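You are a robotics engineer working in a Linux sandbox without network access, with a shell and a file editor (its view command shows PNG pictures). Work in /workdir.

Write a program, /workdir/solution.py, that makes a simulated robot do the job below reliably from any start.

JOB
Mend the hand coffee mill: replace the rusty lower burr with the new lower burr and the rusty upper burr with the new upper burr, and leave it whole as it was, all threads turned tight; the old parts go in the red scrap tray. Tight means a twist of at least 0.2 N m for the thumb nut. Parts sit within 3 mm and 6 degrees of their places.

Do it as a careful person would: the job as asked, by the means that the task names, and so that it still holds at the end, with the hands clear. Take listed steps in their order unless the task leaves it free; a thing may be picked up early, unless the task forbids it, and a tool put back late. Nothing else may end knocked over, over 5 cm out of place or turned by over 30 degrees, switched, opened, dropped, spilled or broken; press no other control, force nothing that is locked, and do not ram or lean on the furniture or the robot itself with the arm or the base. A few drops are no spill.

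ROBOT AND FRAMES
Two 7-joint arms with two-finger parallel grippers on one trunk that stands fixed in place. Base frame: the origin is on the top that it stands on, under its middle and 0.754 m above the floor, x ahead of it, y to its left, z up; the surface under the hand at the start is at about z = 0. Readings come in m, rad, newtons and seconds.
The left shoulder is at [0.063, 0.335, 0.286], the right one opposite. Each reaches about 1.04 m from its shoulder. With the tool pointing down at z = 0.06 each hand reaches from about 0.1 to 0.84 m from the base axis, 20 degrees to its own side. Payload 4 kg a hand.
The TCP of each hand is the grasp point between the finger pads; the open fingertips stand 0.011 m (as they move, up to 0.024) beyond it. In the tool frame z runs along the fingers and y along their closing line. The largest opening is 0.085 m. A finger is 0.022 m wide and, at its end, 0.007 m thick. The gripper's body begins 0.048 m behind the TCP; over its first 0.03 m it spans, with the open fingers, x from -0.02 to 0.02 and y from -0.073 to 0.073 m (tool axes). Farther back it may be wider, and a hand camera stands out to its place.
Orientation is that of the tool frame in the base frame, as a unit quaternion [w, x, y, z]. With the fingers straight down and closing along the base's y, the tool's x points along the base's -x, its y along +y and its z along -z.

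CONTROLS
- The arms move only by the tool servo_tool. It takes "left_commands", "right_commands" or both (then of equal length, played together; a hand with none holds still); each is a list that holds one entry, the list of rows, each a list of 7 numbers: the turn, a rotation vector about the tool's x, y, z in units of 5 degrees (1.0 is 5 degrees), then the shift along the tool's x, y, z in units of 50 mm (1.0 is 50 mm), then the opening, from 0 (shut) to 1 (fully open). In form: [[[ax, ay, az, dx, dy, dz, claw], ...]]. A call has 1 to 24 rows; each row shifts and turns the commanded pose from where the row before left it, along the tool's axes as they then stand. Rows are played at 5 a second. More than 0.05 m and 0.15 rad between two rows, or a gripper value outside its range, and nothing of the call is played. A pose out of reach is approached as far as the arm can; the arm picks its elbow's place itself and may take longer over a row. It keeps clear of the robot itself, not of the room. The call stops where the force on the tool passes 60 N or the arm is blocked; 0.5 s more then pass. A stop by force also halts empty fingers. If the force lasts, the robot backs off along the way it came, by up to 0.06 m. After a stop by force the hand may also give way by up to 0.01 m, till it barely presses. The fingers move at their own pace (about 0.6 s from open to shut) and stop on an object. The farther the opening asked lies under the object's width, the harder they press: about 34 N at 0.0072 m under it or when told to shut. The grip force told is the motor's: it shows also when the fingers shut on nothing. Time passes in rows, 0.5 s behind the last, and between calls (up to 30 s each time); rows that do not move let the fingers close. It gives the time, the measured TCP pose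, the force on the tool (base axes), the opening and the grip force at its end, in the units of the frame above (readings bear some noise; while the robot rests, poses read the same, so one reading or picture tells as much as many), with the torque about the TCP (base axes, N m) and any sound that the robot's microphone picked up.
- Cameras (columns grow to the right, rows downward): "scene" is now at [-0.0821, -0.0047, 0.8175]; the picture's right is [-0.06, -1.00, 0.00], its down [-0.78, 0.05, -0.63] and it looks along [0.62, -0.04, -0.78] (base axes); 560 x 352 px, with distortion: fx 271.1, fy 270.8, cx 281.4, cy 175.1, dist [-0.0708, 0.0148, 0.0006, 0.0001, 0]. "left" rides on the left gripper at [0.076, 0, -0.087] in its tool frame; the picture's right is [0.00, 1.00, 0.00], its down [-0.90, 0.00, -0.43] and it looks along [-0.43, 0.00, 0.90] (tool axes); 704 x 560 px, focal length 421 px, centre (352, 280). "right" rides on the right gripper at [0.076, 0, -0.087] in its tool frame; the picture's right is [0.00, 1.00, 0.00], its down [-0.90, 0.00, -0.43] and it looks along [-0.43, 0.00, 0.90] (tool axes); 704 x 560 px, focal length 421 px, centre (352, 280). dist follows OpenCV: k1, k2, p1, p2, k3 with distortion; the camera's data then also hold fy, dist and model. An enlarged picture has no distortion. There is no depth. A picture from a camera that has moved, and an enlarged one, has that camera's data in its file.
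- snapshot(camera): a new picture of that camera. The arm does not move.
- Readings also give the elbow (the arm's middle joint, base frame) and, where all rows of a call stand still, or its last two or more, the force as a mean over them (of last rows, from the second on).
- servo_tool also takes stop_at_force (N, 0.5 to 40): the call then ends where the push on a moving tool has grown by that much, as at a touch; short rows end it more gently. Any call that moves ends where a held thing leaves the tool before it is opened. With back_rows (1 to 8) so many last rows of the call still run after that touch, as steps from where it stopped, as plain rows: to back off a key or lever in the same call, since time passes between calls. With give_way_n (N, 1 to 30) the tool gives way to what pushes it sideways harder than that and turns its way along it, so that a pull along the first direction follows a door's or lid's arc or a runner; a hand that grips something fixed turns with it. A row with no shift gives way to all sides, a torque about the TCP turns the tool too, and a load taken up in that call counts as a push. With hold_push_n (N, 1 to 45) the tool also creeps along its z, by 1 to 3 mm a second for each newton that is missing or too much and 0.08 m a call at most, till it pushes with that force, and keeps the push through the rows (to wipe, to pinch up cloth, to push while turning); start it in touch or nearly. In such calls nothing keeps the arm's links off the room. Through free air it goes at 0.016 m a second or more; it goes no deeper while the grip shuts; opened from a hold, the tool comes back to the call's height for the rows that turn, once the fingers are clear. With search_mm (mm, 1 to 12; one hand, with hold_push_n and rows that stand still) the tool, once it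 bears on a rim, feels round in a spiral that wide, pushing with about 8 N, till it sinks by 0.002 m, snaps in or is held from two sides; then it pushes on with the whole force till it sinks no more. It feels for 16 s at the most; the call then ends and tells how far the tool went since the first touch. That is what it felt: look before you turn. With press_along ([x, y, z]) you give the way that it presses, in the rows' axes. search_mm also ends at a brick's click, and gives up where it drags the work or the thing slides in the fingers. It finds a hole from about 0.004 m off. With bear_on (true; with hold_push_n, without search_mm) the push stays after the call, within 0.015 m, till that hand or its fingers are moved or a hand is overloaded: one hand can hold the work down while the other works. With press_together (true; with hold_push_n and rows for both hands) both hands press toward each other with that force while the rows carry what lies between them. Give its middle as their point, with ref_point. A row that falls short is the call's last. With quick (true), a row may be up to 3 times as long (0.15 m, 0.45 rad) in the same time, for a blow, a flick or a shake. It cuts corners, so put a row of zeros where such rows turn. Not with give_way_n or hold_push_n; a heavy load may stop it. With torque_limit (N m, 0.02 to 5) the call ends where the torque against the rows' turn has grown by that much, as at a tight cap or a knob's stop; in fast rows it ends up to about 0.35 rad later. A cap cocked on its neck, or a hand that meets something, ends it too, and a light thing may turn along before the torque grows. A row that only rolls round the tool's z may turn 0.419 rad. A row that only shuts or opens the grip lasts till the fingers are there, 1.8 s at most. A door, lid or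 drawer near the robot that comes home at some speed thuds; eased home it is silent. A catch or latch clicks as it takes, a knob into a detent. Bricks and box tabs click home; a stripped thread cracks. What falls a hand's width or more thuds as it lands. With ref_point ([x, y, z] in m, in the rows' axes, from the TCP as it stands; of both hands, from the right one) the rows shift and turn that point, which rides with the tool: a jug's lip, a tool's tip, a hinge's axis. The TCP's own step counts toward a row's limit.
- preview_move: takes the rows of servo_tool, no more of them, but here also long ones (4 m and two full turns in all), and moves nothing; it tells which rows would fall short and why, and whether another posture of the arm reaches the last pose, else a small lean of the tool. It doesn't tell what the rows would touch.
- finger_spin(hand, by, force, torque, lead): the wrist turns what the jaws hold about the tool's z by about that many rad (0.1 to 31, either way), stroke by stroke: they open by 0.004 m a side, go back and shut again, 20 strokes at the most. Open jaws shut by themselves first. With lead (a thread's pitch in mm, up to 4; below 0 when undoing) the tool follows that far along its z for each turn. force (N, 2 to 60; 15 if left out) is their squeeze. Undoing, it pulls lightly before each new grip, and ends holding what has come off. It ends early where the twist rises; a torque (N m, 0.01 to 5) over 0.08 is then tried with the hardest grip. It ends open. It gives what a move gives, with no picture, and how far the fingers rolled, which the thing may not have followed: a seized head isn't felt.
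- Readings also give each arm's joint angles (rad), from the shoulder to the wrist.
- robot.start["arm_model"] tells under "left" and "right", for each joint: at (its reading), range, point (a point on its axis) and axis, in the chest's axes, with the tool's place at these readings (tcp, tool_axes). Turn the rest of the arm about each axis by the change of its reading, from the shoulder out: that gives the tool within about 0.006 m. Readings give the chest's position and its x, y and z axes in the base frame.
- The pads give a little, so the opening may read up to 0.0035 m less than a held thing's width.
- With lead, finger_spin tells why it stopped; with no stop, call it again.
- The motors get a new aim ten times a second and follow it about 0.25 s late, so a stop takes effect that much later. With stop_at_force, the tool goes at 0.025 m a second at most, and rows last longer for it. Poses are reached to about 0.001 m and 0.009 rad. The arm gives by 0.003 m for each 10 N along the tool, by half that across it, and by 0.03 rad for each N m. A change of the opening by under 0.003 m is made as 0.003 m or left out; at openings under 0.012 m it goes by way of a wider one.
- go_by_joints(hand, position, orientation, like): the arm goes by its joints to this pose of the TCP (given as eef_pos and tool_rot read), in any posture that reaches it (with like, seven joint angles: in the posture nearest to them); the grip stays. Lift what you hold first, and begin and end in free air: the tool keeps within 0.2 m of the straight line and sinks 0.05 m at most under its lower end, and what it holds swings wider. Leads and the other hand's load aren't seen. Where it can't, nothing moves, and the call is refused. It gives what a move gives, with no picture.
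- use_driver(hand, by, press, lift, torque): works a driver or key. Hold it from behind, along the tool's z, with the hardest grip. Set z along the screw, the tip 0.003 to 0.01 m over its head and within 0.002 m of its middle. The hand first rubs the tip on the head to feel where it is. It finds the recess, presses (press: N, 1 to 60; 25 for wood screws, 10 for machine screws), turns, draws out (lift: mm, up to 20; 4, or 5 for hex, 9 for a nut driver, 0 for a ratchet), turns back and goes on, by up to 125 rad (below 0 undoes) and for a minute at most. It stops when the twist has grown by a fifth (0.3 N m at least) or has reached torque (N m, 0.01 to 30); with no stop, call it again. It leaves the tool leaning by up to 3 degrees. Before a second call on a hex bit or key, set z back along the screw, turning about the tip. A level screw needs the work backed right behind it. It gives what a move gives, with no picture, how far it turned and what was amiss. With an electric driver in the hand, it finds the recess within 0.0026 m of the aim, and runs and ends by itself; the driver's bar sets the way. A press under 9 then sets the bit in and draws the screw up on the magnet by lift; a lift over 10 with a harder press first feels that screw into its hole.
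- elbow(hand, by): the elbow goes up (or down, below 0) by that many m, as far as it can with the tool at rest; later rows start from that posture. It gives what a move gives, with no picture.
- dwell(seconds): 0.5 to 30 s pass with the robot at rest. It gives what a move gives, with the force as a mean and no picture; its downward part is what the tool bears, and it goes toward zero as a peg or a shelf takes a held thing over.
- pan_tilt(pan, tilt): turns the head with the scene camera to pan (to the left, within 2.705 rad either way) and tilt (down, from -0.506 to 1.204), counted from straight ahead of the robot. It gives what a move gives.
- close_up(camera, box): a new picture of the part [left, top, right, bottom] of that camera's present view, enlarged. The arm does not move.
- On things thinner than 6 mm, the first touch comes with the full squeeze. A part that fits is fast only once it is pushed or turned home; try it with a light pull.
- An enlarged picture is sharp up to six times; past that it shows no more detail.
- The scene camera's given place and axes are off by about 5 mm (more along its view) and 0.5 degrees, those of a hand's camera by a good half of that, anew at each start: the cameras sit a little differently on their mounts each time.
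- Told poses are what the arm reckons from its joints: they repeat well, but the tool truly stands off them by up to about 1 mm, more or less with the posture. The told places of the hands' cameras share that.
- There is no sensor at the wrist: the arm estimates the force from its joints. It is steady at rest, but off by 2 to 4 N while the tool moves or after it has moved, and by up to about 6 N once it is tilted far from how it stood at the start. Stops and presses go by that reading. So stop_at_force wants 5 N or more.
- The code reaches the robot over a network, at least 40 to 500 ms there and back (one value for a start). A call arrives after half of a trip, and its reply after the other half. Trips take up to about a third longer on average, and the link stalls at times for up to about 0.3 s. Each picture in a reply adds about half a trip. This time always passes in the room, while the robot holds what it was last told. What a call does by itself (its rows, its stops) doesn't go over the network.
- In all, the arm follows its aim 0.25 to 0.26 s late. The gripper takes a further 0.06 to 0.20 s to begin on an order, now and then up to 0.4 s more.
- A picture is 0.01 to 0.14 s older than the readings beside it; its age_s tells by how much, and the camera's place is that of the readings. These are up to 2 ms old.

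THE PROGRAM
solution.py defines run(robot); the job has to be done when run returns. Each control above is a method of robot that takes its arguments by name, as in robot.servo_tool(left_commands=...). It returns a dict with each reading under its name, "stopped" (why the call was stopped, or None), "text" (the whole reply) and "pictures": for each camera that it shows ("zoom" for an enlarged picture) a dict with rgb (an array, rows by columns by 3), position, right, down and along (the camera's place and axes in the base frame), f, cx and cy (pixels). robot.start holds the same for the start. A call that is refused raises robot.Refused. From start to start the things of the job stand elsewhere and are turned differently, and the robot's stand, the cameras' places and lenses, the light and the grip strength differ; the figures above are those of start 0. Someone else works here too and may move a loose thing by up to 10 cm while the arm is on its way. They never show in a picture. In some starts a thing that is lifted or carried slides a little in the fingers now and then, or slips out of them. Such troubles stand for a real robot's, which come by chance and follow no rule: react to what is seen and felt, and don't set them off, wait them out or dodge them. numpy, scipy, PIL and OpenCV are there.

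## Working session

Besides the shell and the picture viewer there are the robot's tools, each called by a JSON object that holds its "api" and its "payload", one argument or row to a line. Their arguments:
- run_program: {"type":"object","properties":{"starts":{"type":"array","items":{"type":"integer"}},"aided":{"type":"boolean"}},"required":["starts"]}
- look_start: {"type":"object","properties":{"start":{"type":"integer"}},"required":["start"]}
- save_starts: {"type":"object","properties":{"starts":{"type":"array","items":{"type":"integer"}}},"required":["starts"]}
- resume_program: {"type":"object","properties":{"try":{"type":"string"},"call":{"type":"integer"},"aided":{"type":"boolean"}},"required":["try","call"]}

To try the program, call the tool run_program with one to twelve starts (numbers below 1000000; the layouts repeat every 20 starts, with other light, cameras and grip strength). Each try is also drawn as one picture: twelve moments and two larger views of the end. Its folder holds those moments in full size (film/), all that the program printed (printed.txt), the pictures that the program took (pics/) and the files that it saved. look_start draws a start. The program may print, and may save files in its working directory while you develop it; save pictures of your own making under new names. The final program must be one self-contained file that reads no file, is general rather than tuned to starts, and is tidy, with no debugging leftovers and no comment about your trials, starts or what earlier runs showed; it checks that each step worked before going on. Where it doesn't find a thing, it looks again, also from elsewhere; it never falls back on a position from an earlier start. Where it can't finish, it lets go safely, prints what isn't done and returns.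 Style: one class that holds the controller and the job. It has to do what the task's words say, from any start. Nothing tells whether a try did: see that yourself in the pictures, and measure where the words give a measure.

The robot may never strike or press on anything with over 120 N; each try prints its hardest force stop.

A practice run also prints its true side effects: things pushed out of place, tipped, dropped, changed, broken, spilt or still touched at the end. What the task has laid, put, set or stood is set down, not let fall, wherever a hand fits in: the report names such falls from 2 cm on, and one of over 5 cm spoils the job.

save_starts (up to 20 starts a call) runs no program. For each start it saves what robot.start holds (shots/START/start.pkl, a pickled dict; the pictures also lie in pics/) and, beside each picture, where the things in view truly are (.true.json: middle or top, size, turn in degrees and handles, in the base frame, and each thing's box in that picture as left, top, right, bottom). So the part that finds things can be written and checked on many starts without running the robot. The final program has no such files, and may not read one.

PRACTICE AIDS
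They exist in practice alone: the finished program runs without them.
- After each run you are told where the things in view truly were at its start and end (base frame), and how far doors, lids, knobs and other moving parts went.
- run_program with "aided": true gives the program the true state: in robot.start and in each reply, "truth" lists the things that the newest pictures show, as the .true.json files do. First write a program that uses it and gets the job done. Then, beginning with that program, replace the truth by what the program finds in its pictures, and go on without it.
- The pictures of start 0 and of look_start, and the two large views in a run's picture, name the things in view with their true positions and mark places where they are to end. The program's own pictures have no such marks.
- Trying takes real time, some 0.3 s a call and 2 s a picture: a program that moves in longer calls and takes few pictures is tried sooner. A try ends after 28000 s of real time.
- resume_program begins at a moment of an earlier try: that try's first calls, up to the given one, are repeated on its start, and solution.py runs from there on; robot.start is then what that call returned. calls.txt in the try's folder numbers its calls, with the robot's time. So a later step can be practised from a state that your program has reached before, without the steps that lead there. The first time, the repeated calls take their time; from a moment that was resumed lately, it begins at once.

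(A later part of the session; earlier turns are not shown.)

{"api": "run_program", "payload": {
  "starts": [60,61,62,68,70,74],
  "aided": true
}}

```text
start 60: the program ran to its end; ended at 1368 s after 530 calls; force stops 0; side effects: none; picture: runs/018_start60/film.png
truly, at the start (base frame, m): new lower burr middle [0.486, -0.175, 0.019], turned 176.0 degrees; new upper burr middle [0.545, -0.25, 0.023], turned 90.0 degrees; burr housing middle [0.505, 0.02, 0.139], turned 90.0 degrees; bean hopper middle [0.505, 0.02, 0.191], turned 90.0 degrees; mill crank middle [0.505, 0.064, 0.246], turned 90.0 degrees; thumb nut middle [0.505, 0.02, 0.247], turned 90.0 degrees; mill scrap top [0.545, 0.275, 0.016], turned 90.0 degrees; coffee mill leaflet middle [0.175, 0.02, 0.133], turned 90.0 degrees; coffee mill base middle [0.508, 0.02, 0.131], turned 90.0 degrees; oak work board middle [0.48, 0.02, 0.006], turned 90.0 degrees
truly, at the end (base frame, m): new lower burr middle [0.425, -0.17, 0.019], turned -113.0 degrees; new upper burr middle [0.545, -0.25, 0.023], turned 90.0 degrees; burr housing middle [0.505, 0.02, 0.139], turned 90.0 degrees; bean hopper middle [0.425, 0.17, 0.039], turned 86.0 degrees; mill crank middle [0.417, -0.273, 0.033], turned -132.0 degrees; thumb nut middle [0.426, -0.089, 0.021], turned -174.0 degrees; rusty upper burr middle [0.505, 0.02, 0.14], turned 90.0 degrees; mill scrap top [0.545, 0.275, 0.016], turned 90.0 degrees; coffee mill base middle [0.508, 0.02, 0.131], turned 90.0 degrees; oak work board middle [0.48, 0.02, 0.006], turned 90.0 degrees; coffee mill leaflet middle [0.175, 0.02, 0.133], turned 90.0 degrees; icing tip middle [0.13, -0.28, 0.019], turned 99.0 degrees; red scrap tray middle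 [0.545, 0.275, 0.025], turned 90.0 degrees
ES [174] thumb nut True 0 [425.4 -89.4  11.6] lean 2.2 yaw -0.0 [(0.51, 90, -106), (0.46, 180, 0), (0.77, 0, 0)] cpu 3 TRUE [0.426, -0.089, 0.021] [0.012, 0.03] yaw -174.0 tilt 0
RECOVERED thumb nut True  TRUE [0.426, -0.089, 0.021] [0.012, 0.03] yaw -174.0 tilt 0
MAKESHIFT crank True [ 385.9 -233.8   68.2] lean 154.9 yaw -89.8
LIES [223] crank True 0 [ 384.6 -258.5   12.1] lean 1.8 yaw -89.5 [(0.64, 0, -90), (0.45, 80, 177), (0.44, 160, 91)] cpu 7 TRUE [0.385, -0.214, 0.033] [0.009, 0.057] yaw 90.0 tilt 2
RECOVERED crank True  TRUE [0.385, -0.214, 0.033] [0.009, 0.057] yaw 90.0 tilt 2
NO DROP POSE
ABUSE FAILED the crank slipped out of the fingers
LIES [247] crank True 80 [ 414.3 -213.2   12.4] lean 5.5 yaw 3.6 [(0.41, 0, 179), (0.52, 80, 4), (0.38, 160, 94)] cpu 7 TRUE [0.414, -0.213, 0.025] [0.005, 0.044] yaw 94.0 tilt 76
LIES [277] crank True 0 [ 445.4 -239.2   11.6] lean 3.2 yaw 48.7 [(0.71, 0, 49), (0.39, 80, -180), (0.47, 160, -131)] cpu 9 TRUE [0.417, -0.273, 0.033] [0.009, 0.057] yaw -132.0 tilt 2
RECOVERED crank True  TRUE [0.417, -0.273, 0.033] [0.009, 0.057] yaw -132.0 tilt 2
RECOVERED hopper True  TRUE [0.506, 0.019, 0.191] [0.164, 0.218] yaw 90.0 tilt 0
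ABUSE FAILED the hopper could not be measured
LIES [376] hopper True 0 [424.5 170.1  12.3] lean 0.1 yaw -0.0 [(0.33, 54, 69), (0.83, 0, 0), (0.45, 180, 0)] cpu 9 TRUE [0.425, 0.17, 0.039] [0.012, 0.066] yaw 86.0 tilt 0
RECOVERED hopper True  TRUE [0.425, 0.17, 0.039] [0.012, 0.066] yaw 86.0 tilt 0
MAKESHIFT new lower burr True [ 485.7 -175.8   71. ] lean 155.1 yaw -109.9
LIES [411] new lower burr True 0 [ 424.5 -169.5   12. ] lean 2.1 yaw 0.0 [(0.38, 90, 94), (0.82, 0, 0), (0.82, 180, 0)] cpu 5 TRUE [0.425, -0.169, 0.019] [0.012, 0.025] yaw -139.0 tilt 0
RECOVERED new lower burr True  TRUE [0.425, -0.169, 0.019] [0.012, 0.025] yaw -139.0 tilt 0
DROPPED new lower burr mirrored
LIES [468] new lower burr True 180 [ 424.  -169.    11.3] lean 0.6 yaw 0.0 [(0.35, 90, -18), (0.83, 0, 0), (0.82, 180, 0)] cpu 5 TRUE [0.425, -0.169, 0.019] [0.012, 0.025] yaw 85.0 tilt 180
LIES [496] new lower burr True 90 [ 457.5 -163.7   10.9] lean 3.5 yaw 114.4 [(0.72, 90, -65)] cpu 3 TRUE [0.456, -0.165, 0.04] [0.002, 0.078] yaw -156.0 tilt 90
LIES [525] new lower burr True 0 [ 424.2 -170.3   10.9] lean 2.1 yaw -0.0 [(0.36, 90, 104), (0.75, 0, 0), (0.75, 180, 0)] cpu 5 TRUE [0.425, -0.17, 0.019] [0.012, 0.025] yaw -113.0 tilt 0
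RECOVERED new lower burr True  TRUE [0.425, -0.17, 0.019] [0.012, 0.025] yaw -113.0 tilt 0

start 61: the program ran to its end; ended at 1743 s after 656 calls; force stops 0; side effects: none; picture: runs/018_start61/film.png
truly, at the start (base frame, m): new lower burr middle [0.674, -0.277, 0.013], turned -77.0 degrees; new upper burr middle [0.595, -0.3, 0.023], turned 90.0 degrees; burr housing middle [0.555, -0.03, 0.139], turned 90.0 degrees; bean hopper middle [0.555, -0.03, 0.191], turned 90.0 degrees; mill crank middle [0.555, 0.014, 0.246], turned 90.0 degrees; thumb nut middle [0.555, -0.03, 0.247], turned 90.0 degrees; mill scrap top [0.595, 0.225, 0.016], turned 90.0 degrees; coffee mill leaflet middle [0.225, -0.03, 0.133], turned 90.0 degrees; coffee mill base middle [0.558, -0.03, 0.131], turned 90.0 degrees; icing tip middle [0.18, -0.33, 0.019], turned 99.0 degrees; oak work board middle [0.53, -0.03, 0.006], turned 90.0 degrees; red scrap tray middle [0.595, 0.225, 0.025], turned 90.0 degrees
truly, at the end (base frame, m): new lower burr middle [0.575, -0.22, 0.019], turned -153.0 degrees; new upper burr middle [0.595, -0.3, 0.023], turned 90.0 degrees; burr housing middle [0.555, -0.03, 0.139], turned 90.0 degrees; bean hopper middle [0.475, 0.12, 0.039], turned 88.0 degrees; mill crank middle [0.475, -0.266, 0.033], turned 90.0 degrees; thumb nut middle [0.475, -0.16, 0.021], turned -83.0 degrees; rusty upper burr middle [0.555, -0.03, 0.14], turned 90.0 degrees; mill scrap top [0.595, 0.225, 0.016], turned 90.0 degrees; coffee mill base middle [0.558, -0.03, 0.131], turned 90.0 degrees; oak work board middle [0.53, -0.03, 0.006], turned 90.0 degrees; red scrap tray middle [0.595, 0.225, 0.025], turned 90.0 degrees; coffee mill leaflet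 middle [0.225, -0.03, 0.133], turned 90.0 degrees
yaw -111.0 tilt 58
LIES [345] crank False 0 [ 542.6 -381.7  313.2] lean 54.8 yaw 70.0 [(0.39, 0, -4), (0.48, 80, 78), (0.46, 160, -17)] cpu 14 TRUE [0.528, -0.422, 0.289] [0.233, 0.345] yaw -110.0 tilt 58
ABUSE FAILED the crank is nowhere to be seen
LIES [365] crank True 0 [ 473.8 -310.2   12.7] lean 2.0 yaw -89.6 [(0.64, 0, -90), (0.44, 80, 88), (0.41, 160, -15)] cpu 4 TRUE [0.475, -0.266, 0.033] [0.009, 0.057] yaw 90.0 tilt 2
RECOVERED crank True  TRUE [0.475, -0.266, 0.033] [0.009, 0.057] yaw 90.0 tilt 2
RECOVERED hopper True  TRUE [0.556, -0.03, 0.191] [0.164, 0.218] yaw 89.0 tilt 0
ABUSE FAILED the hopper could not be measured
LIES [487] hopper True 0 [475.6 119.8  11.7] lean 0.2 yaw 0.0 [(0.83, 0, 0), (0.32, 54, 99), (0.47, 180, 0)] cpu 9 TRUE [0.475, 0.12, 0.039] [0.012, 0.066] yaw 88.0 tilt 0
RECOVERED hopper True  TRUE [0.475, 0.12, 0.039] [0.012, 0.066] yaw 88.0 tilt 0
MAKESHIFT new lower burr True [ 677.4 -279.2   70.2] lean 160.7 yaw -130.7
LIES [521] new lower burr True 0 [ 573.4 -219.6   11.9] lean 1.6 yaw 0.0 [(0.35, 90, 153), (0.81, 0, 0), (0.81, 180, 0)] cpu 3 TRUE [0.575, -0.22, 0.019] [0.012, 0.025] yaw -12.0 tilt 0
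RECOVERED new lower burr True  TRUE [0.575, -0.22, 0.019] [0.012, 0.025] yaw -12.0 tilt 0
ABUSE FAILED the right hand did not get where it should
LIES [559] new lower burr True 90 [ 586.4 -229.9   11.4] lean 0.3 yaw 70.1 [(0.74, 90, -110), (0.66, 0, 0), (0.66, 180, 0)] cpu 3 TRUE [0.588, -0.231, 0.04] [0.01, 0.07] yaw 160.0 tilt 90
LIES [590] new lower burr True 90 [ 533.9 -220.9   13.7] lean 0.5 yaw -64.7 [(0.69, 90, -65), (0.83, 180, 0)] cpu 3 TRUE [0.536, -0.22, 0.04] [0.011, 0.069] yaw 25.0 tilt 90
LIES [621] new lower burr True 180 [ 573.3 -220.    12.8] lean 1.5 yaw 0.0 [(0.3, 90, -129), (0.75, 180, 0), (0.77, 0, 0)] cpu 3 TRUE [0.575, -0.22, 0.019] [0.012, 0.025] yaw -153.0 tilt 180
Mishap: the right hand did not get where it should.
LIES [634] new lower burr True 180 [ 573.4 -219.9   11.8] lean 0.6 yaw 0.0 [(0.36, 90, 159), (0.78, 180, 0), (0.78, 0, 0)] cpu 5 TRUE [0.575, -0.22, 0.019] [0.012, 0.025] yaw -153.0 tilt 180
Mishap: the fingers met something above the new lower burr.
LIES [649] new lower burr True 180 [ 573.4 -219.7   11.9] lean 0.7 yaw 0.0 [(0.31, 90, 156), (0.78, 0, 0), (0.79, 180, 0)] cpu 5 TRUE [0.575, -0.22, 0.019] [0.012, 0.025] yaw -153.0 tilt 180
Mishap: the fingers met something above the new lower burr.
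RECOVERED new lower burr False  TRUE [0.575, -0.22, 0.019] [0.012, 0.025] yaw -153.0 tilt 180

start 62: the program ran to its end; ended at 1747 s after 644 calls; force stops 0; side effects: none; picture: runs/018_start62/film.png
truly, at the start (base frame, m): new lower burr middle [0.711, -0.258, 0.007], turned 14.0 degrees; new upper burr middle [0.595, -0.3, 0.023], turned 90.0 degrees; burr housing middle [0.555, -0.03, 0.139], turned 90.0 degrees; bean hopper middle [0.555, -0.03, 0.191], turned 90.0 degrees; mill crank middle [0.555, 0.014, 0.246], turned 90.0 degrees; thumb nut middle [0.555, -0.03, 0.247], turned 90.0 degrees; rusty upper burr middle [0.555, -0.03, 0.14], turned 90.0 degrees; mill scrap top [0.595, 0.225, 0.016], turned 90.0 degrees; coffee mill leaflet middle [0.225, -0.03, 0.133], turned 90.0 degrees; coffee mill base middle [0.558, -0.03, 0.131], turned 90.0 degrees; oak work board middle [0.53, -0.03, 0.006], turned 90.0 degrees; red scrap tray middle [0.595, 0.225, 0.025], turned 90.0 degrees
truly, at the end (base frame, m): new lower burr middle [0.539, -0.212, 0.04], turned -110.0 degrees; new upper burr middle [0.595, -0.3, 0.023], turned 90.0 degrees; burr housing middle [0.555, -0.03, 0.139], turned 90.0 degrees; bean hopper middle [0.475, 0.121, 0.039], turned 90.0 degrees; mill crank middle [0.476, -0.266, 0.033], turned 90.0 degrees; thumb nut middle [0.474, -0.16, 0.021], turned -123.0 degrees; rusty upper burr middle [0.555, -0.03, 0.14], turned 90.0 degrees; mill scrap top [0.595, 0.225, 0.016], turned 90.0 degrees; coffee mill base middle [0.558, -0.03, 0.131], turned 90.0 degrees; oak work board middle [0.53, -0.03, 0.006], turned 90.0 degrees; red scrap tray middle [0.595, 0.225, 0.025], turned 90.0 degrees; coffee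 mill leaflet middle [0.225, -0.03, 0.133], turned 90.0 degrees
45, 80, 98), (0.34, 160, -179)] cpu 16 TRUE [0.335, -0.409, 0.29] [0.234, 0.346] yaw -110.0 tilt 57
LIES [373] crank False 0 [ 520.1 -368.7  313.8] lean 55.1 yaw 70.1 [(0.29, 0, -78), (0.42, 80, 91), (0.38, 160, 18)] cpu 10 TRUE [0.506, -0.409, 0.29] [0.234, 0.346] yaw -110.0 tilt 58
ABUSE FAILED the crank is nowhere to be seen
LIES [393] crank True 0 [ 475.9 -310.    12.3] lean 1.9 yaw -89.5 [(0.61, 0, -90), (0.37, 80, -180), (0.4, 160, 90)] cpu 4 TRUE [0.476, -0.266, 0.033] [0.009, 0.057] yaw 90.0 tilt 2
RECOVERED crank True  TRUE [0.476, -0.266, 0.033] [0.009, 0.057] yaw 90.0 tilt 2
RECOVERED hopper True  TRUE [0.555, -0.03, 0.191] [0.164, 0.218] yaw 90.0 tilt 0
MAKESHIFT hopper True [432.4 113.6 107.5] lean 154.9 yaw 90.1
LIES [462] hopper True 0 [474.9 121.4  11.7] lean 0.3 yaw -0.0 [(0.32, 54, 102), (0.78, 0, 0), (0.43, 180, 0)] cpu 9 TRUE [0.475, 0.121, 0.039] [0.012, 0.066] yaw 90.0 tilt 0
RECOVERED hopper True  TRUE [0.475, 0.121, 0.039] [0.012, 0.066] yaw 90.0 tilt 0
MAKESHIFT new lower burr True [ 709.6 -256.2   69.6] lean 155.1 yaw 139.9
LIES [501] new lower burr True 0 [ 575.  -219.3   11.9] lean 1.7 yaw 0.0 [(0.37, 90, 87), (0.83, 0, 0), (0.83, 180, 0)] cpu 5 TRUE [0.575, -0.22, 0.019] [0.012, 0.025] yaw 169.0 tilt 0
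RECOVERED new lower burr True  TRUE [0.575, -0.22, 0.019] [0.012, 0.025] yaw 169.0 tilt 0
ABUSE FAILED the right hand did not get where it should
LIES [540] new lower burr True 90 [ 600.4 -234.8   12.1] lean 2.8 yaw 70.4 [(0.72, 90, -110), (0.68, 0, 0), (0.68, 180, 0)] cpu 3 TRUE [0.599, -0.235, 0.04] [0.006, 0.074] yaw -20.0 tilt 90
LIES [566] new lower burr True 180 [ 554.7 -158.9   12.4] lean 0.8 yaw -0.0 [(0.31, 90, -69), (0.78, 0, 0), (0.78, 180, 0)] cpu 4 TRUE [0.555, -0.159, 0.019] [0.012, 0.025] yaw 49.0 tilt 180
LIES [596] new lower burr True 90 [ 561.  -220.2   13.3] lean 1.0 yaw 70.3 [(0.71, 90, 70), (0.63, 0, 0), (0.64, 180, 0)] cpu 4 TRUE [0.562, -0.22, 0.04] [0.003, 0.078] yaw -20.0 tilt 90
LIES [625] new lower burr True 90 [ 539.4 -209.     7.4] lean 0.7 yaw -19.5 [(0.76, 90, 161), (0.86, 180, 0)] cpu 2 TRUE [0.539, -0.212, 0.04] [0.002, 0.078] yaw -110.0 tilt 90
Mishap: the right hand did not get where it should.
LIES [638] new lower burr True 90 [ 539.7 -207.6    3.6] lean 1.4 yaw -19.4 [(0.73, 90, 161)] cpu 3 TRUE [0.539, -0.212, 0.04] [0.002, 0.078] yaw -110.0 tilt 90
Mishap: the right hand did not get where it should.
RECOVERED new lower burr False  TRUE [0.539, -0.212, 0.04] [0.002, 0.078] yaw -110.0 tilt 90

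start 68: the program ran to its end; ended at 1455 s after 505 calls; force stops 0; side effects: none; picture: runs/018_start68/film.png
truly, at the start (base frame, m): new lower burr middle [0.511, -0.216, 0.019], turned 111.0 degrees; new upper burr middle [0.595, -0.25, 0.023], turned 90.0 degrees; burr housing middle [0.555, 0.02, 0.139], turned 90.0 degrees; bean hopper middle [0.555, 0.02, 0.191], turned 90.0 degrees; mill crank middle [0.555, 0.064, 0.246], turned 90.0 degrees; thumb nut middle [0.555, 0.02, 0.247], turned 90.0 degrees; mill scrap top [0.595, 0.275, 0.016], turned 90.0 degrees; coffee mill base middle [0.558, 0.02, 0.131], turned 90.0 degrees; coffee mill leaflet middle [0.225, 0.02, 0.133], turned 90.0 degrees; oak work board middle [0.53, 0.02, 0.006], turned 90.0 degrees; icing tip middle [0.18, -0.28, 0.019], turned 99.0 degrees
truly, at the end (base frame, m): new lower burr middle [0.515, -0.15, 0.019], turned 171.0 degrees; new upper burr middle [0.595, -0.25, 0.023], turned 90.0 degrees; burr housing middle [0.555, 0.02, 0.139], turned 90.0 degrees; bean hopper middle [0.476, 0.258, 0.039], turned 91.0 degrees; mill crank middle [0.435, -0.216, 0.033], turned 90.0 degrees; thumb nut middle [0.475, -0.09, 0.021], turned 91.0 degrees; rusty upper burr middle [0.555, 0.02, 0.14], turned 90.0 degrees; mill scrap top [0.595, 0.275, 0.016], turned 90.0 degrees; coffee mill base middle [0.558, 0.02, 0.131], turned 90.0 degrees; oak work board middle [0.53, 0.02, 0.006], turned 90.0 degrees; coffee mill leaflet middle [0.225, 0.02, 0.133], turned 90.0 degrees; icing tip middle [0.18, -0.28, 0.019], turned 99.0 degrees; red scrap tray middle [0.595, 0.275, 0.025], turned 90.0 degrees
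10.0 tilt 58
LIES [334] crank False 0 [ 366.2 -444.8  314.1] lean 55.1 yaw 70.1 [(0.44, 0, 137), (0.47, 80, -69), (0.52, 160, 118)] cpu 15 TRUE [0.351, -0.485, 0.29] [0.234, 0.346] yaw -110.0 tilt 58
LIES [338] crank False 0 [ 375.5 -293.2  314.3] lean 55.0 yaw 70.2 [(0.42, 0, -150), (0.45, 80, 180), (0.46, 160, 120)] cpu 14 TRUE [0.361, -0.334, 0.29] [0.234, 0.346] yaw -110.0 tilt 58
LIES [342] crank False 0 [ 403.5 -289.5  314. ] lean 55.0 yaw 70.0 [(0.52, 0, -28), (0.51, 80, 40), (0.47, 160, -19)] cpu 13 TRUE [0.389, -0.33, 0.289] [0.233, 0.345] yaw -110.0 tilt 58
LIES [346] crank False 0 [ 510.2 -373.   313.7] lean 54.8 yaw 70.2 [(0.58, 0, 177), (0.51, 80, -43), (0.5, 160, 117)] cpu 14 TRUE [0.495, -0.414, 0.289] [0.233, 0.345] yaw -110.0 tilt 57
LIES [350] crank False 0 [ 536.8 -380.7  314.8] lean 55.1 yaw 69.9 [(0.52, 0, 178), (0.38, 80, 91), (0.44, 160, 153)] cpu 15 TRUE [0.522, -0.421, 0.29] [0.234, 0.346] yaw -110.0 tilt 58
ABUSE FAILED the crank is nowhere to be seen
LIES [370] crank True 0 [ 436.3 -261.2   12. ] lean 2.0 yaw -89.9 [(0.69, 0, -90), (0.48, 80, 177), (0.43, 160, 90)] cpu 4 TRUE [0.435, -0.216, 0.033] [0.009, 0.057] yaw 90.0 tilt 2
RECOVERED crank True  TRUE [0.435, -0.216, 0.033] [0.009, 0.057] yaw 90.0 tilt 2
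RECOVERED hopper True  TRUE [0.555, 0.02, 0.191] [0.164, 0.218] yaw 89.0 tilt 0
ABUSE FAILED the fingers did not close on the hopper
LIES [438] hopper False 0 [474.4 170.1  11.7] lean 0.1 yaw -89.8 [(0.88, 0, 0), (0.42, 54, 84), (0.41, 180, 0)] cpu 7 TRUE [0.476, 0.258, 0.039] [0.012, 0.066] yaw 91.0 tilt 0
LIES [442] hopper True 0 [476.2 256.4  11.5] lean 0.5 yaw -0.0 [(0.83, 0, 0), (0.33, 54, 90), (0.41, 180, 0)] cpu 9 TRUE [0.476, 0.258, 0.039] [0.012, 0.066] yaw 91.0 tilt 0
RECOVERED hopper True  TRUE [0.476, 0.258, 0.039] [0.012, 0.066] yaw 91.0 tilt 0
MAKESHIFT new lower burr True [ 511.2 -217.3   70.4] lean 155.0 yaw -80.0
LIES [480] new lower burr True 0 [ 515.9 -151.    11.6] lean 1.7 yaw -0.0 [(0.4, 90, 141), (0.84, 0, 0), (0.84, 180, 0)] cpu 5 TRUE [0.515, -0.15, 0.019] [0.012, 0.025] yaw 171.0 tilt 0
RECOVERED new lower burr True  TRUE [0.515, -0.15, 0.019] [0.012, 0.025] yaw 171.0 tilt 0
ABUSE FAILED the right hand did not get where it should
LIES [499] new lower burr True 0 [ 515.6 -150.9   12.7] lean 2.1 yaw 0.0 [(0.38, 90, 86), (0.81, 0, 0), (0.82, 180, 0)] cpu 4 TRUE [0.515, -0.15, 0.019] [0.012, 0.025] yaw 171.0 tilt 0
RECOVERED new lower burr True  TRUE [0.515, -0.15, 0.019] [0.012, 0.025] yaw 171.0 tilt 0

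start 70: the program ran to its end; ended at 1385 s after 498 calls; force stops 0; side effects: none; picture: runs/018_start70/film.png
truly, at the start (base frame, m): new lower burr middle [0.557, -0.223, 0.019], turned -89.0 degrees; new upper burr middle [0.595, -0.3, 0.023], turned 90.0 degrees; burr housing middle [0.555, -0.03, 0.139], turned 90.0 degrees; bean hopper middle [0.555, -0.03, 0.191], turned 90.0 degrees; mill crank middle [0.555, 0.014, 0.246], turned 90.0 degrees; thumb nut middle [0.555, -0.03, 0.247], turned 90.0 degrees; rusty upper burr middle [0.555, -0.03, 0.14], turned 90.0 degrees; mill scrap top [0.595, 0.225, 0.016], turned 90.0 degrees; coffee mill leaflet middle [0.225, -0.03, 0.133], turned 90.0 degrees
truly, at the end (base frame, m): new lower burr middle [0.554, -0.18, 0.019], turned -89.0 degrees; new upper burr middle [0.595, -0.3, 0.023], turned 90.0 degrees; burr housing middle [0.555, -0.03, 0.139], turned 90.0 degrees; bean hopper middle [0.473, 0.121, 0.039], turned 83.0 degrees; mill crank middle [0.463, -0.321, 0.033], turned -135.0 degrees; thumb nut middle [0.475, -0.161, 0.021], turned -108.0 degrees; rusty upper burr middle [0.555, -0.03, 0.14], turned 90.0 degrees; mill scrap top [0.595, 0.225, 0.016], turned 90.0 degrees; coffee mill base middle [0.558, -0.03, 0.131], turned 90.0 degrees; oak work board middle [0.53, -0.03, 0.006], turned 90.0 degrees; coffee mill leaflet middle [0.225, -0.03, 0.133], turned 90.0 degrees; red scrap tray middle [0.595, 0.225, 0.025], turned 90.0 degrees; icing tip middle [0.18, -0.33, 0.019], turned 99.0 degrees
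S [332] crank False 0 [ 443.2 -425.8  313.4] lean 54.9 yaw 70.1 [(0.41, 0, -87), (0.4, 80, 179), (0.34, 160, 78)] cpu 10 TRUE [0.43, -0.464, 0.283] [0.226, 0.34] yaw -111.0 tilt 67
LIES [340] crank False 0 [ 421.6 -442.7  313.1] lean 55.1 yaw 70.0 [(0.45, 0, 14), (0.33, 80, 93), (0.43, 160, -49)] cpu 13 TRUE [0.408, -0.481, 0.283] [0.226, 0.34] yaw -110.0 tilt 67
LIES [344] crank False 0 [ 388.6 -455.8  313.6] lean 55.0 yaw 70.0 [(0.35, 0, 130), (0.56, 80, 0), (0.31, 160, 149)] cpu 9 TRUE [0.375, -0.494, 0.283] [0.226, 0.34] yaw -111.0 tilt 67
LIES [348] crank False 0 [ 447.7 -434.6  313.7] lean 54.8 yaw 70.2 [(0.34, 0, -94), (0.51, 80, 167), (0.36, 160, 77)] cpu 13 TRUE [0.434, -0.473, 0.283] [0.227, 0.34] yaw -110.0 tilt 67
LIES [352] crank False 0 [ 377.3 -431.7  314. ] lean 54.9 yaw 69.8 [(0.36, 0, 107), (0.4, 80, 12), (0.28, 160, 113)] cpu 12 TRUE [0.364, -0.47, 0.283] [0.227, 0.34] yaw -110.0 tilt 67
LIES [356] crank False 0 [ 358.  -458.1  313.6] lean 54.9 yaw 69.7 [(0.32, 0, -6), (0.41, 80, -87), (0.29, 160, -11)] cpu 14 TRUE [0.344, -0.496, 0.283] [0.226, 0.34] yaw -111.0 tilt 67
ABUSE FAILED the crank is nowhere to be seen
LIES [377] crank True 0 [ 493.6 -288.8   12.6] lean 3.2 yaw 44.7 [(0.63, 0, 45), (0.4, 80, -46), (0.43, 160, -135)] cpu 5 TRUE [0.463, -0.321, 0.033] [0.009, 0.057] yaw -135.0 tilt 2
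RECOVERED crank True  TRUE [0.463, -0.321, 0.033] [0.009, 0.057] yaw -135.0 tilt 2
RECOVERED hopper True  TRUE [0.555, -0.031, 0.191] [0.164, 0.218] yaw 92.0 tilt 0
MAKESHIFT hopper True [433.8 106.4 107.1] lean 155.0 yaw 100.0
LIES [443] hopper True 0 [471.8 120.5  12.5] lean 0.2 yaw 0.0 [(0.42, 180, 0), (0.86, 0, 0), (0.34, 54, 85)] cpu 9 TRUE [0.473, 0.121, 0.039] [0.012, 0.066] yaw 83.0 tilt 0
RECOVERED hopper True  TRUE [0.473, 0.121, 0.039] [0.012, 0.066] yaw 83.0 tilt 0
MAKESHIFT new lower burr True [ 555.8 -224.6   69.7] lean 155.0 yaw -110.0
LIES [476] new lower burr True 0 [ 553.3 -180.1   13.9] lean 2.4 yaw -0.0 [(0.37, 90, 154), (0.73, 0, 0), (0.74, 180, 0)] cpu 4 TRUE [0.554, -0.18, 0.019] [0.012, 0.025] yaw -89.0 tilt 0
RECOVERED new lower burr True  TRUE [0.554, -0.18, 0.019] [0.012, 0.025] yaw -89.0 tilt 0
ABUSE FAILED the right hand did not get where it should
LIES [493] new lower burr True 0 [ 553.3 -179.9   12.7] lean 2.1 yaw -0.0 [(0.38, 90, 79), (0.78, 180, 0), (0.78, 0, 0)] cpu 5 TRUE [0.554, -0.18, 0.019] [0.012, 0.025] yaw -89.0 tilt 0
RECOVERED new lower burr True  TRUE [0.554, -0.18, 0.019] [0.012, 0.025] yaw -89.0 tilt 0

start 74: the program ran to its end; ended at 1247 s after 497 calls; force stops 0; side effects: none; picture: runs/018_start74/film.png
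truly, at the start (base frame, m): new lower burr middle [0.566, -0.325, 0.017], turned 93.0 degrees; new upper burr middle [0.545, -0.25, 0.023], turned 90.0 degrees; burr housing middle [0.505, 0.02, 0.139], turned 90.0 degrees; bean hopper middle [0.505, 0.02, 0.191], turned 90.0 degrees; mill crank middle [0.505, 0.064, 0.246], turned 90.0 degrees; thumb nut middle [0.505, 0.02, 0.247], turned 90.0 degrees; mill scrap top [0.545, 0.275, 0.016], turned 90.0 degrees; coffee mill leaflet middle [0.175, 0.02, 0.133], turned 90.0 degrees; coffee mill base middle [0.508, 0.02, 0.131], turned 90.0 degrees; oak work board middle [0.48, 0.02, 0.006], turned 90.0 degrees
truly, at the end (base frame, m): new lower burr middle [0.405, -0.19, 0.019], turned 159.0 degrees; new upper burr middle [0.545, -0.25, 0.023], turned 90.0 degrees; burr housing middle [0.505, 0.02, 0.139], turned 90.0 degrees; bean hopper middle [0.425, 0.17, 0.039], turned -40.0 degrees; mill crank middle [0.471, -0.123, 0.033], turned -165.0 degrees; thumb nut middle [0.425, -0.11, 0.021], turned -94.0 degrees; rusty upper burr middle [0.505, 0.02, 0.14], turned 90.0 degrees; mill scrap top [0.545, 0.275, 0.016], turned 90.0 degrees; coffee mill base middle [0.508, 0.02, 0.131], turned 90.0 degrees; oak work board middle [0.48, 0.02, 0.006], turned 90.0 degrees; icing tip middle [0.13, -0.28, 0.019], turned 99.0 degrees; coffee mill leaflet middle [0.175, 0.02, 0.133], turned 90.0 degrees; red scrap tray middle [0.545, 0.275, 0.025], turned 90.0 degrees
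tilt 57
LIES [239] crank False 0 [ 388.5 -408.5  313.8] lean 55.1 yaw 70.1 [(0.34, 0, -38), (0.4, 80, 22), (0.42, 160, 122)] cpu 12 TRUE [0.374, -0.449, 0.29] [0.234, 0.346] yaw -110.0 tilt 57
LIES [243] crank False 0 [ 342.4 -392.9  313.3] lean 54.8 yaw 69.9 [(0.29, 0, 135), (0.44, 80, -175), (0.39, 160, 120)] cpu 14 TRUE [0.328, -0.434, 0.289] [0.233, 0.345] yaw -110.0 tilt 57
LIES [247] crank False 0 [ 365.9 -420.6  313.9] lean 55.0 yaw 70.0 [(0.4, 0, -27), (0.46, 80, -77), (0.3, 160, -22)] cpu 12 TRUE [0.352, -0.461, 0.288] [0.232, 0.344] yaw -110.0 tilt 60
LIES [251] crank False 0 [ 345.1 -435.8  313.3] lean 54.8 yaw 70.0 [(0.41, 0, -15), (0.41, 80, 50), (0.38, 160, 130)] cpu 12 TRUE [0.331, -0.476, 0.288] [0.231, 0.344] yaw -110.0 tilt 60
ABUSE FAILED the crank slipped out of the fingers
LIES [262] crank True 0 [ 513.8 -112.9   12.2] lean 3.1 yaw 15.2 [(0.61, 0, 15), (0.46, 80, 90), (0.39, 160, -165)] cpu 13 TRUE [0.471, -0.123, 0.033] [0.009, 0.057] yaw -165.0 tilt 2
RECOVERED crank True  TRUE [0.471, -0.123, 0.033] [0.009, 0.057] yaw -165.0 tilt 2
RECOVERED hopper True  TRUE [0.505, 0.02, 0.191] [0.164, 0.218] yaw 90.0 tilt 0
MAKESHIFT hopper True [457.6 142.3 107.1] lean 155.0 yaw -140.2
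LIES [333] hopper True 0 [424.7 170.   11.8] lean 0.1 yaw 0.0 [(0.85, 0, 0), (0.33, 54, 91), (0.39, 180, 0)] cpu 10 TRUE [0.425, 0.17, 0.039] [0.012, 0.066] yaw -40.0 tilt 0
RECOVERED hopper True  TRUE [0.425, 0.17, 0.039] [0.012, 0.066] yaw -40.0 tilt 0
MAKESHIFT new lower burr True [ 564.1 -335.5   67.3] lean 134.4 yaw -127.2
LIES [370] new lower burr True 0 [ 406.  -192.1   12.7] lean 2.0 yaw -0.0 [(0.33, 90, 106), (0.6, 0, 0), (0.59, 180, 0)] cpu 5 TRUE [0.406, -0.191, 0.019] [0.012, 0.025] yaw 152.0 tilt 0
RECOVERED new lower burr True  TRUE [0.406, -0.191, 0.019] [0.012, 0.025] yaw 152.0 tilt 0
DROPPED new lower burr mirrored
LIES [430] new lower burr True 180 [ 404.8 -191.6   12.9] lean 2.8 yaw -0.0 [(0.3, 90, 162), (0.67, 0, 0), (0.68, 180, 0)] cpu 5 TRUE [0.405, -0.191, 0.019] [0.012, 0.025] yaw 90.0 tilt 180
LIES [461] new lower burr True 90 [ 466.2 -210.7   12.6] lean 1.7 yaw 114.2 [(0.71, 90, -66), (0.69, 180, 0)] cpu 4 TRUE [0.467, -0.209, 0.04] [0.002, 0.078] yaw -156.0 tilt 90
LIES [491] new lower burr True 0 [ 405.1 -191.5   12.9] lean 3.6 yaw -0.0 [(0.33, 90, 151), (0.61, 0, 0), (0.59, 180, 0)] cpu 5 TRUE [0.405, -0.19, 0.019] [0.012, 0.025] yaw 159.0 tilt 0
RECOVERED new lower burr True  TRUE [0.405, -0.19, 0.019] [0.012, 0.025] yaw 159.0 tilt 0
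```

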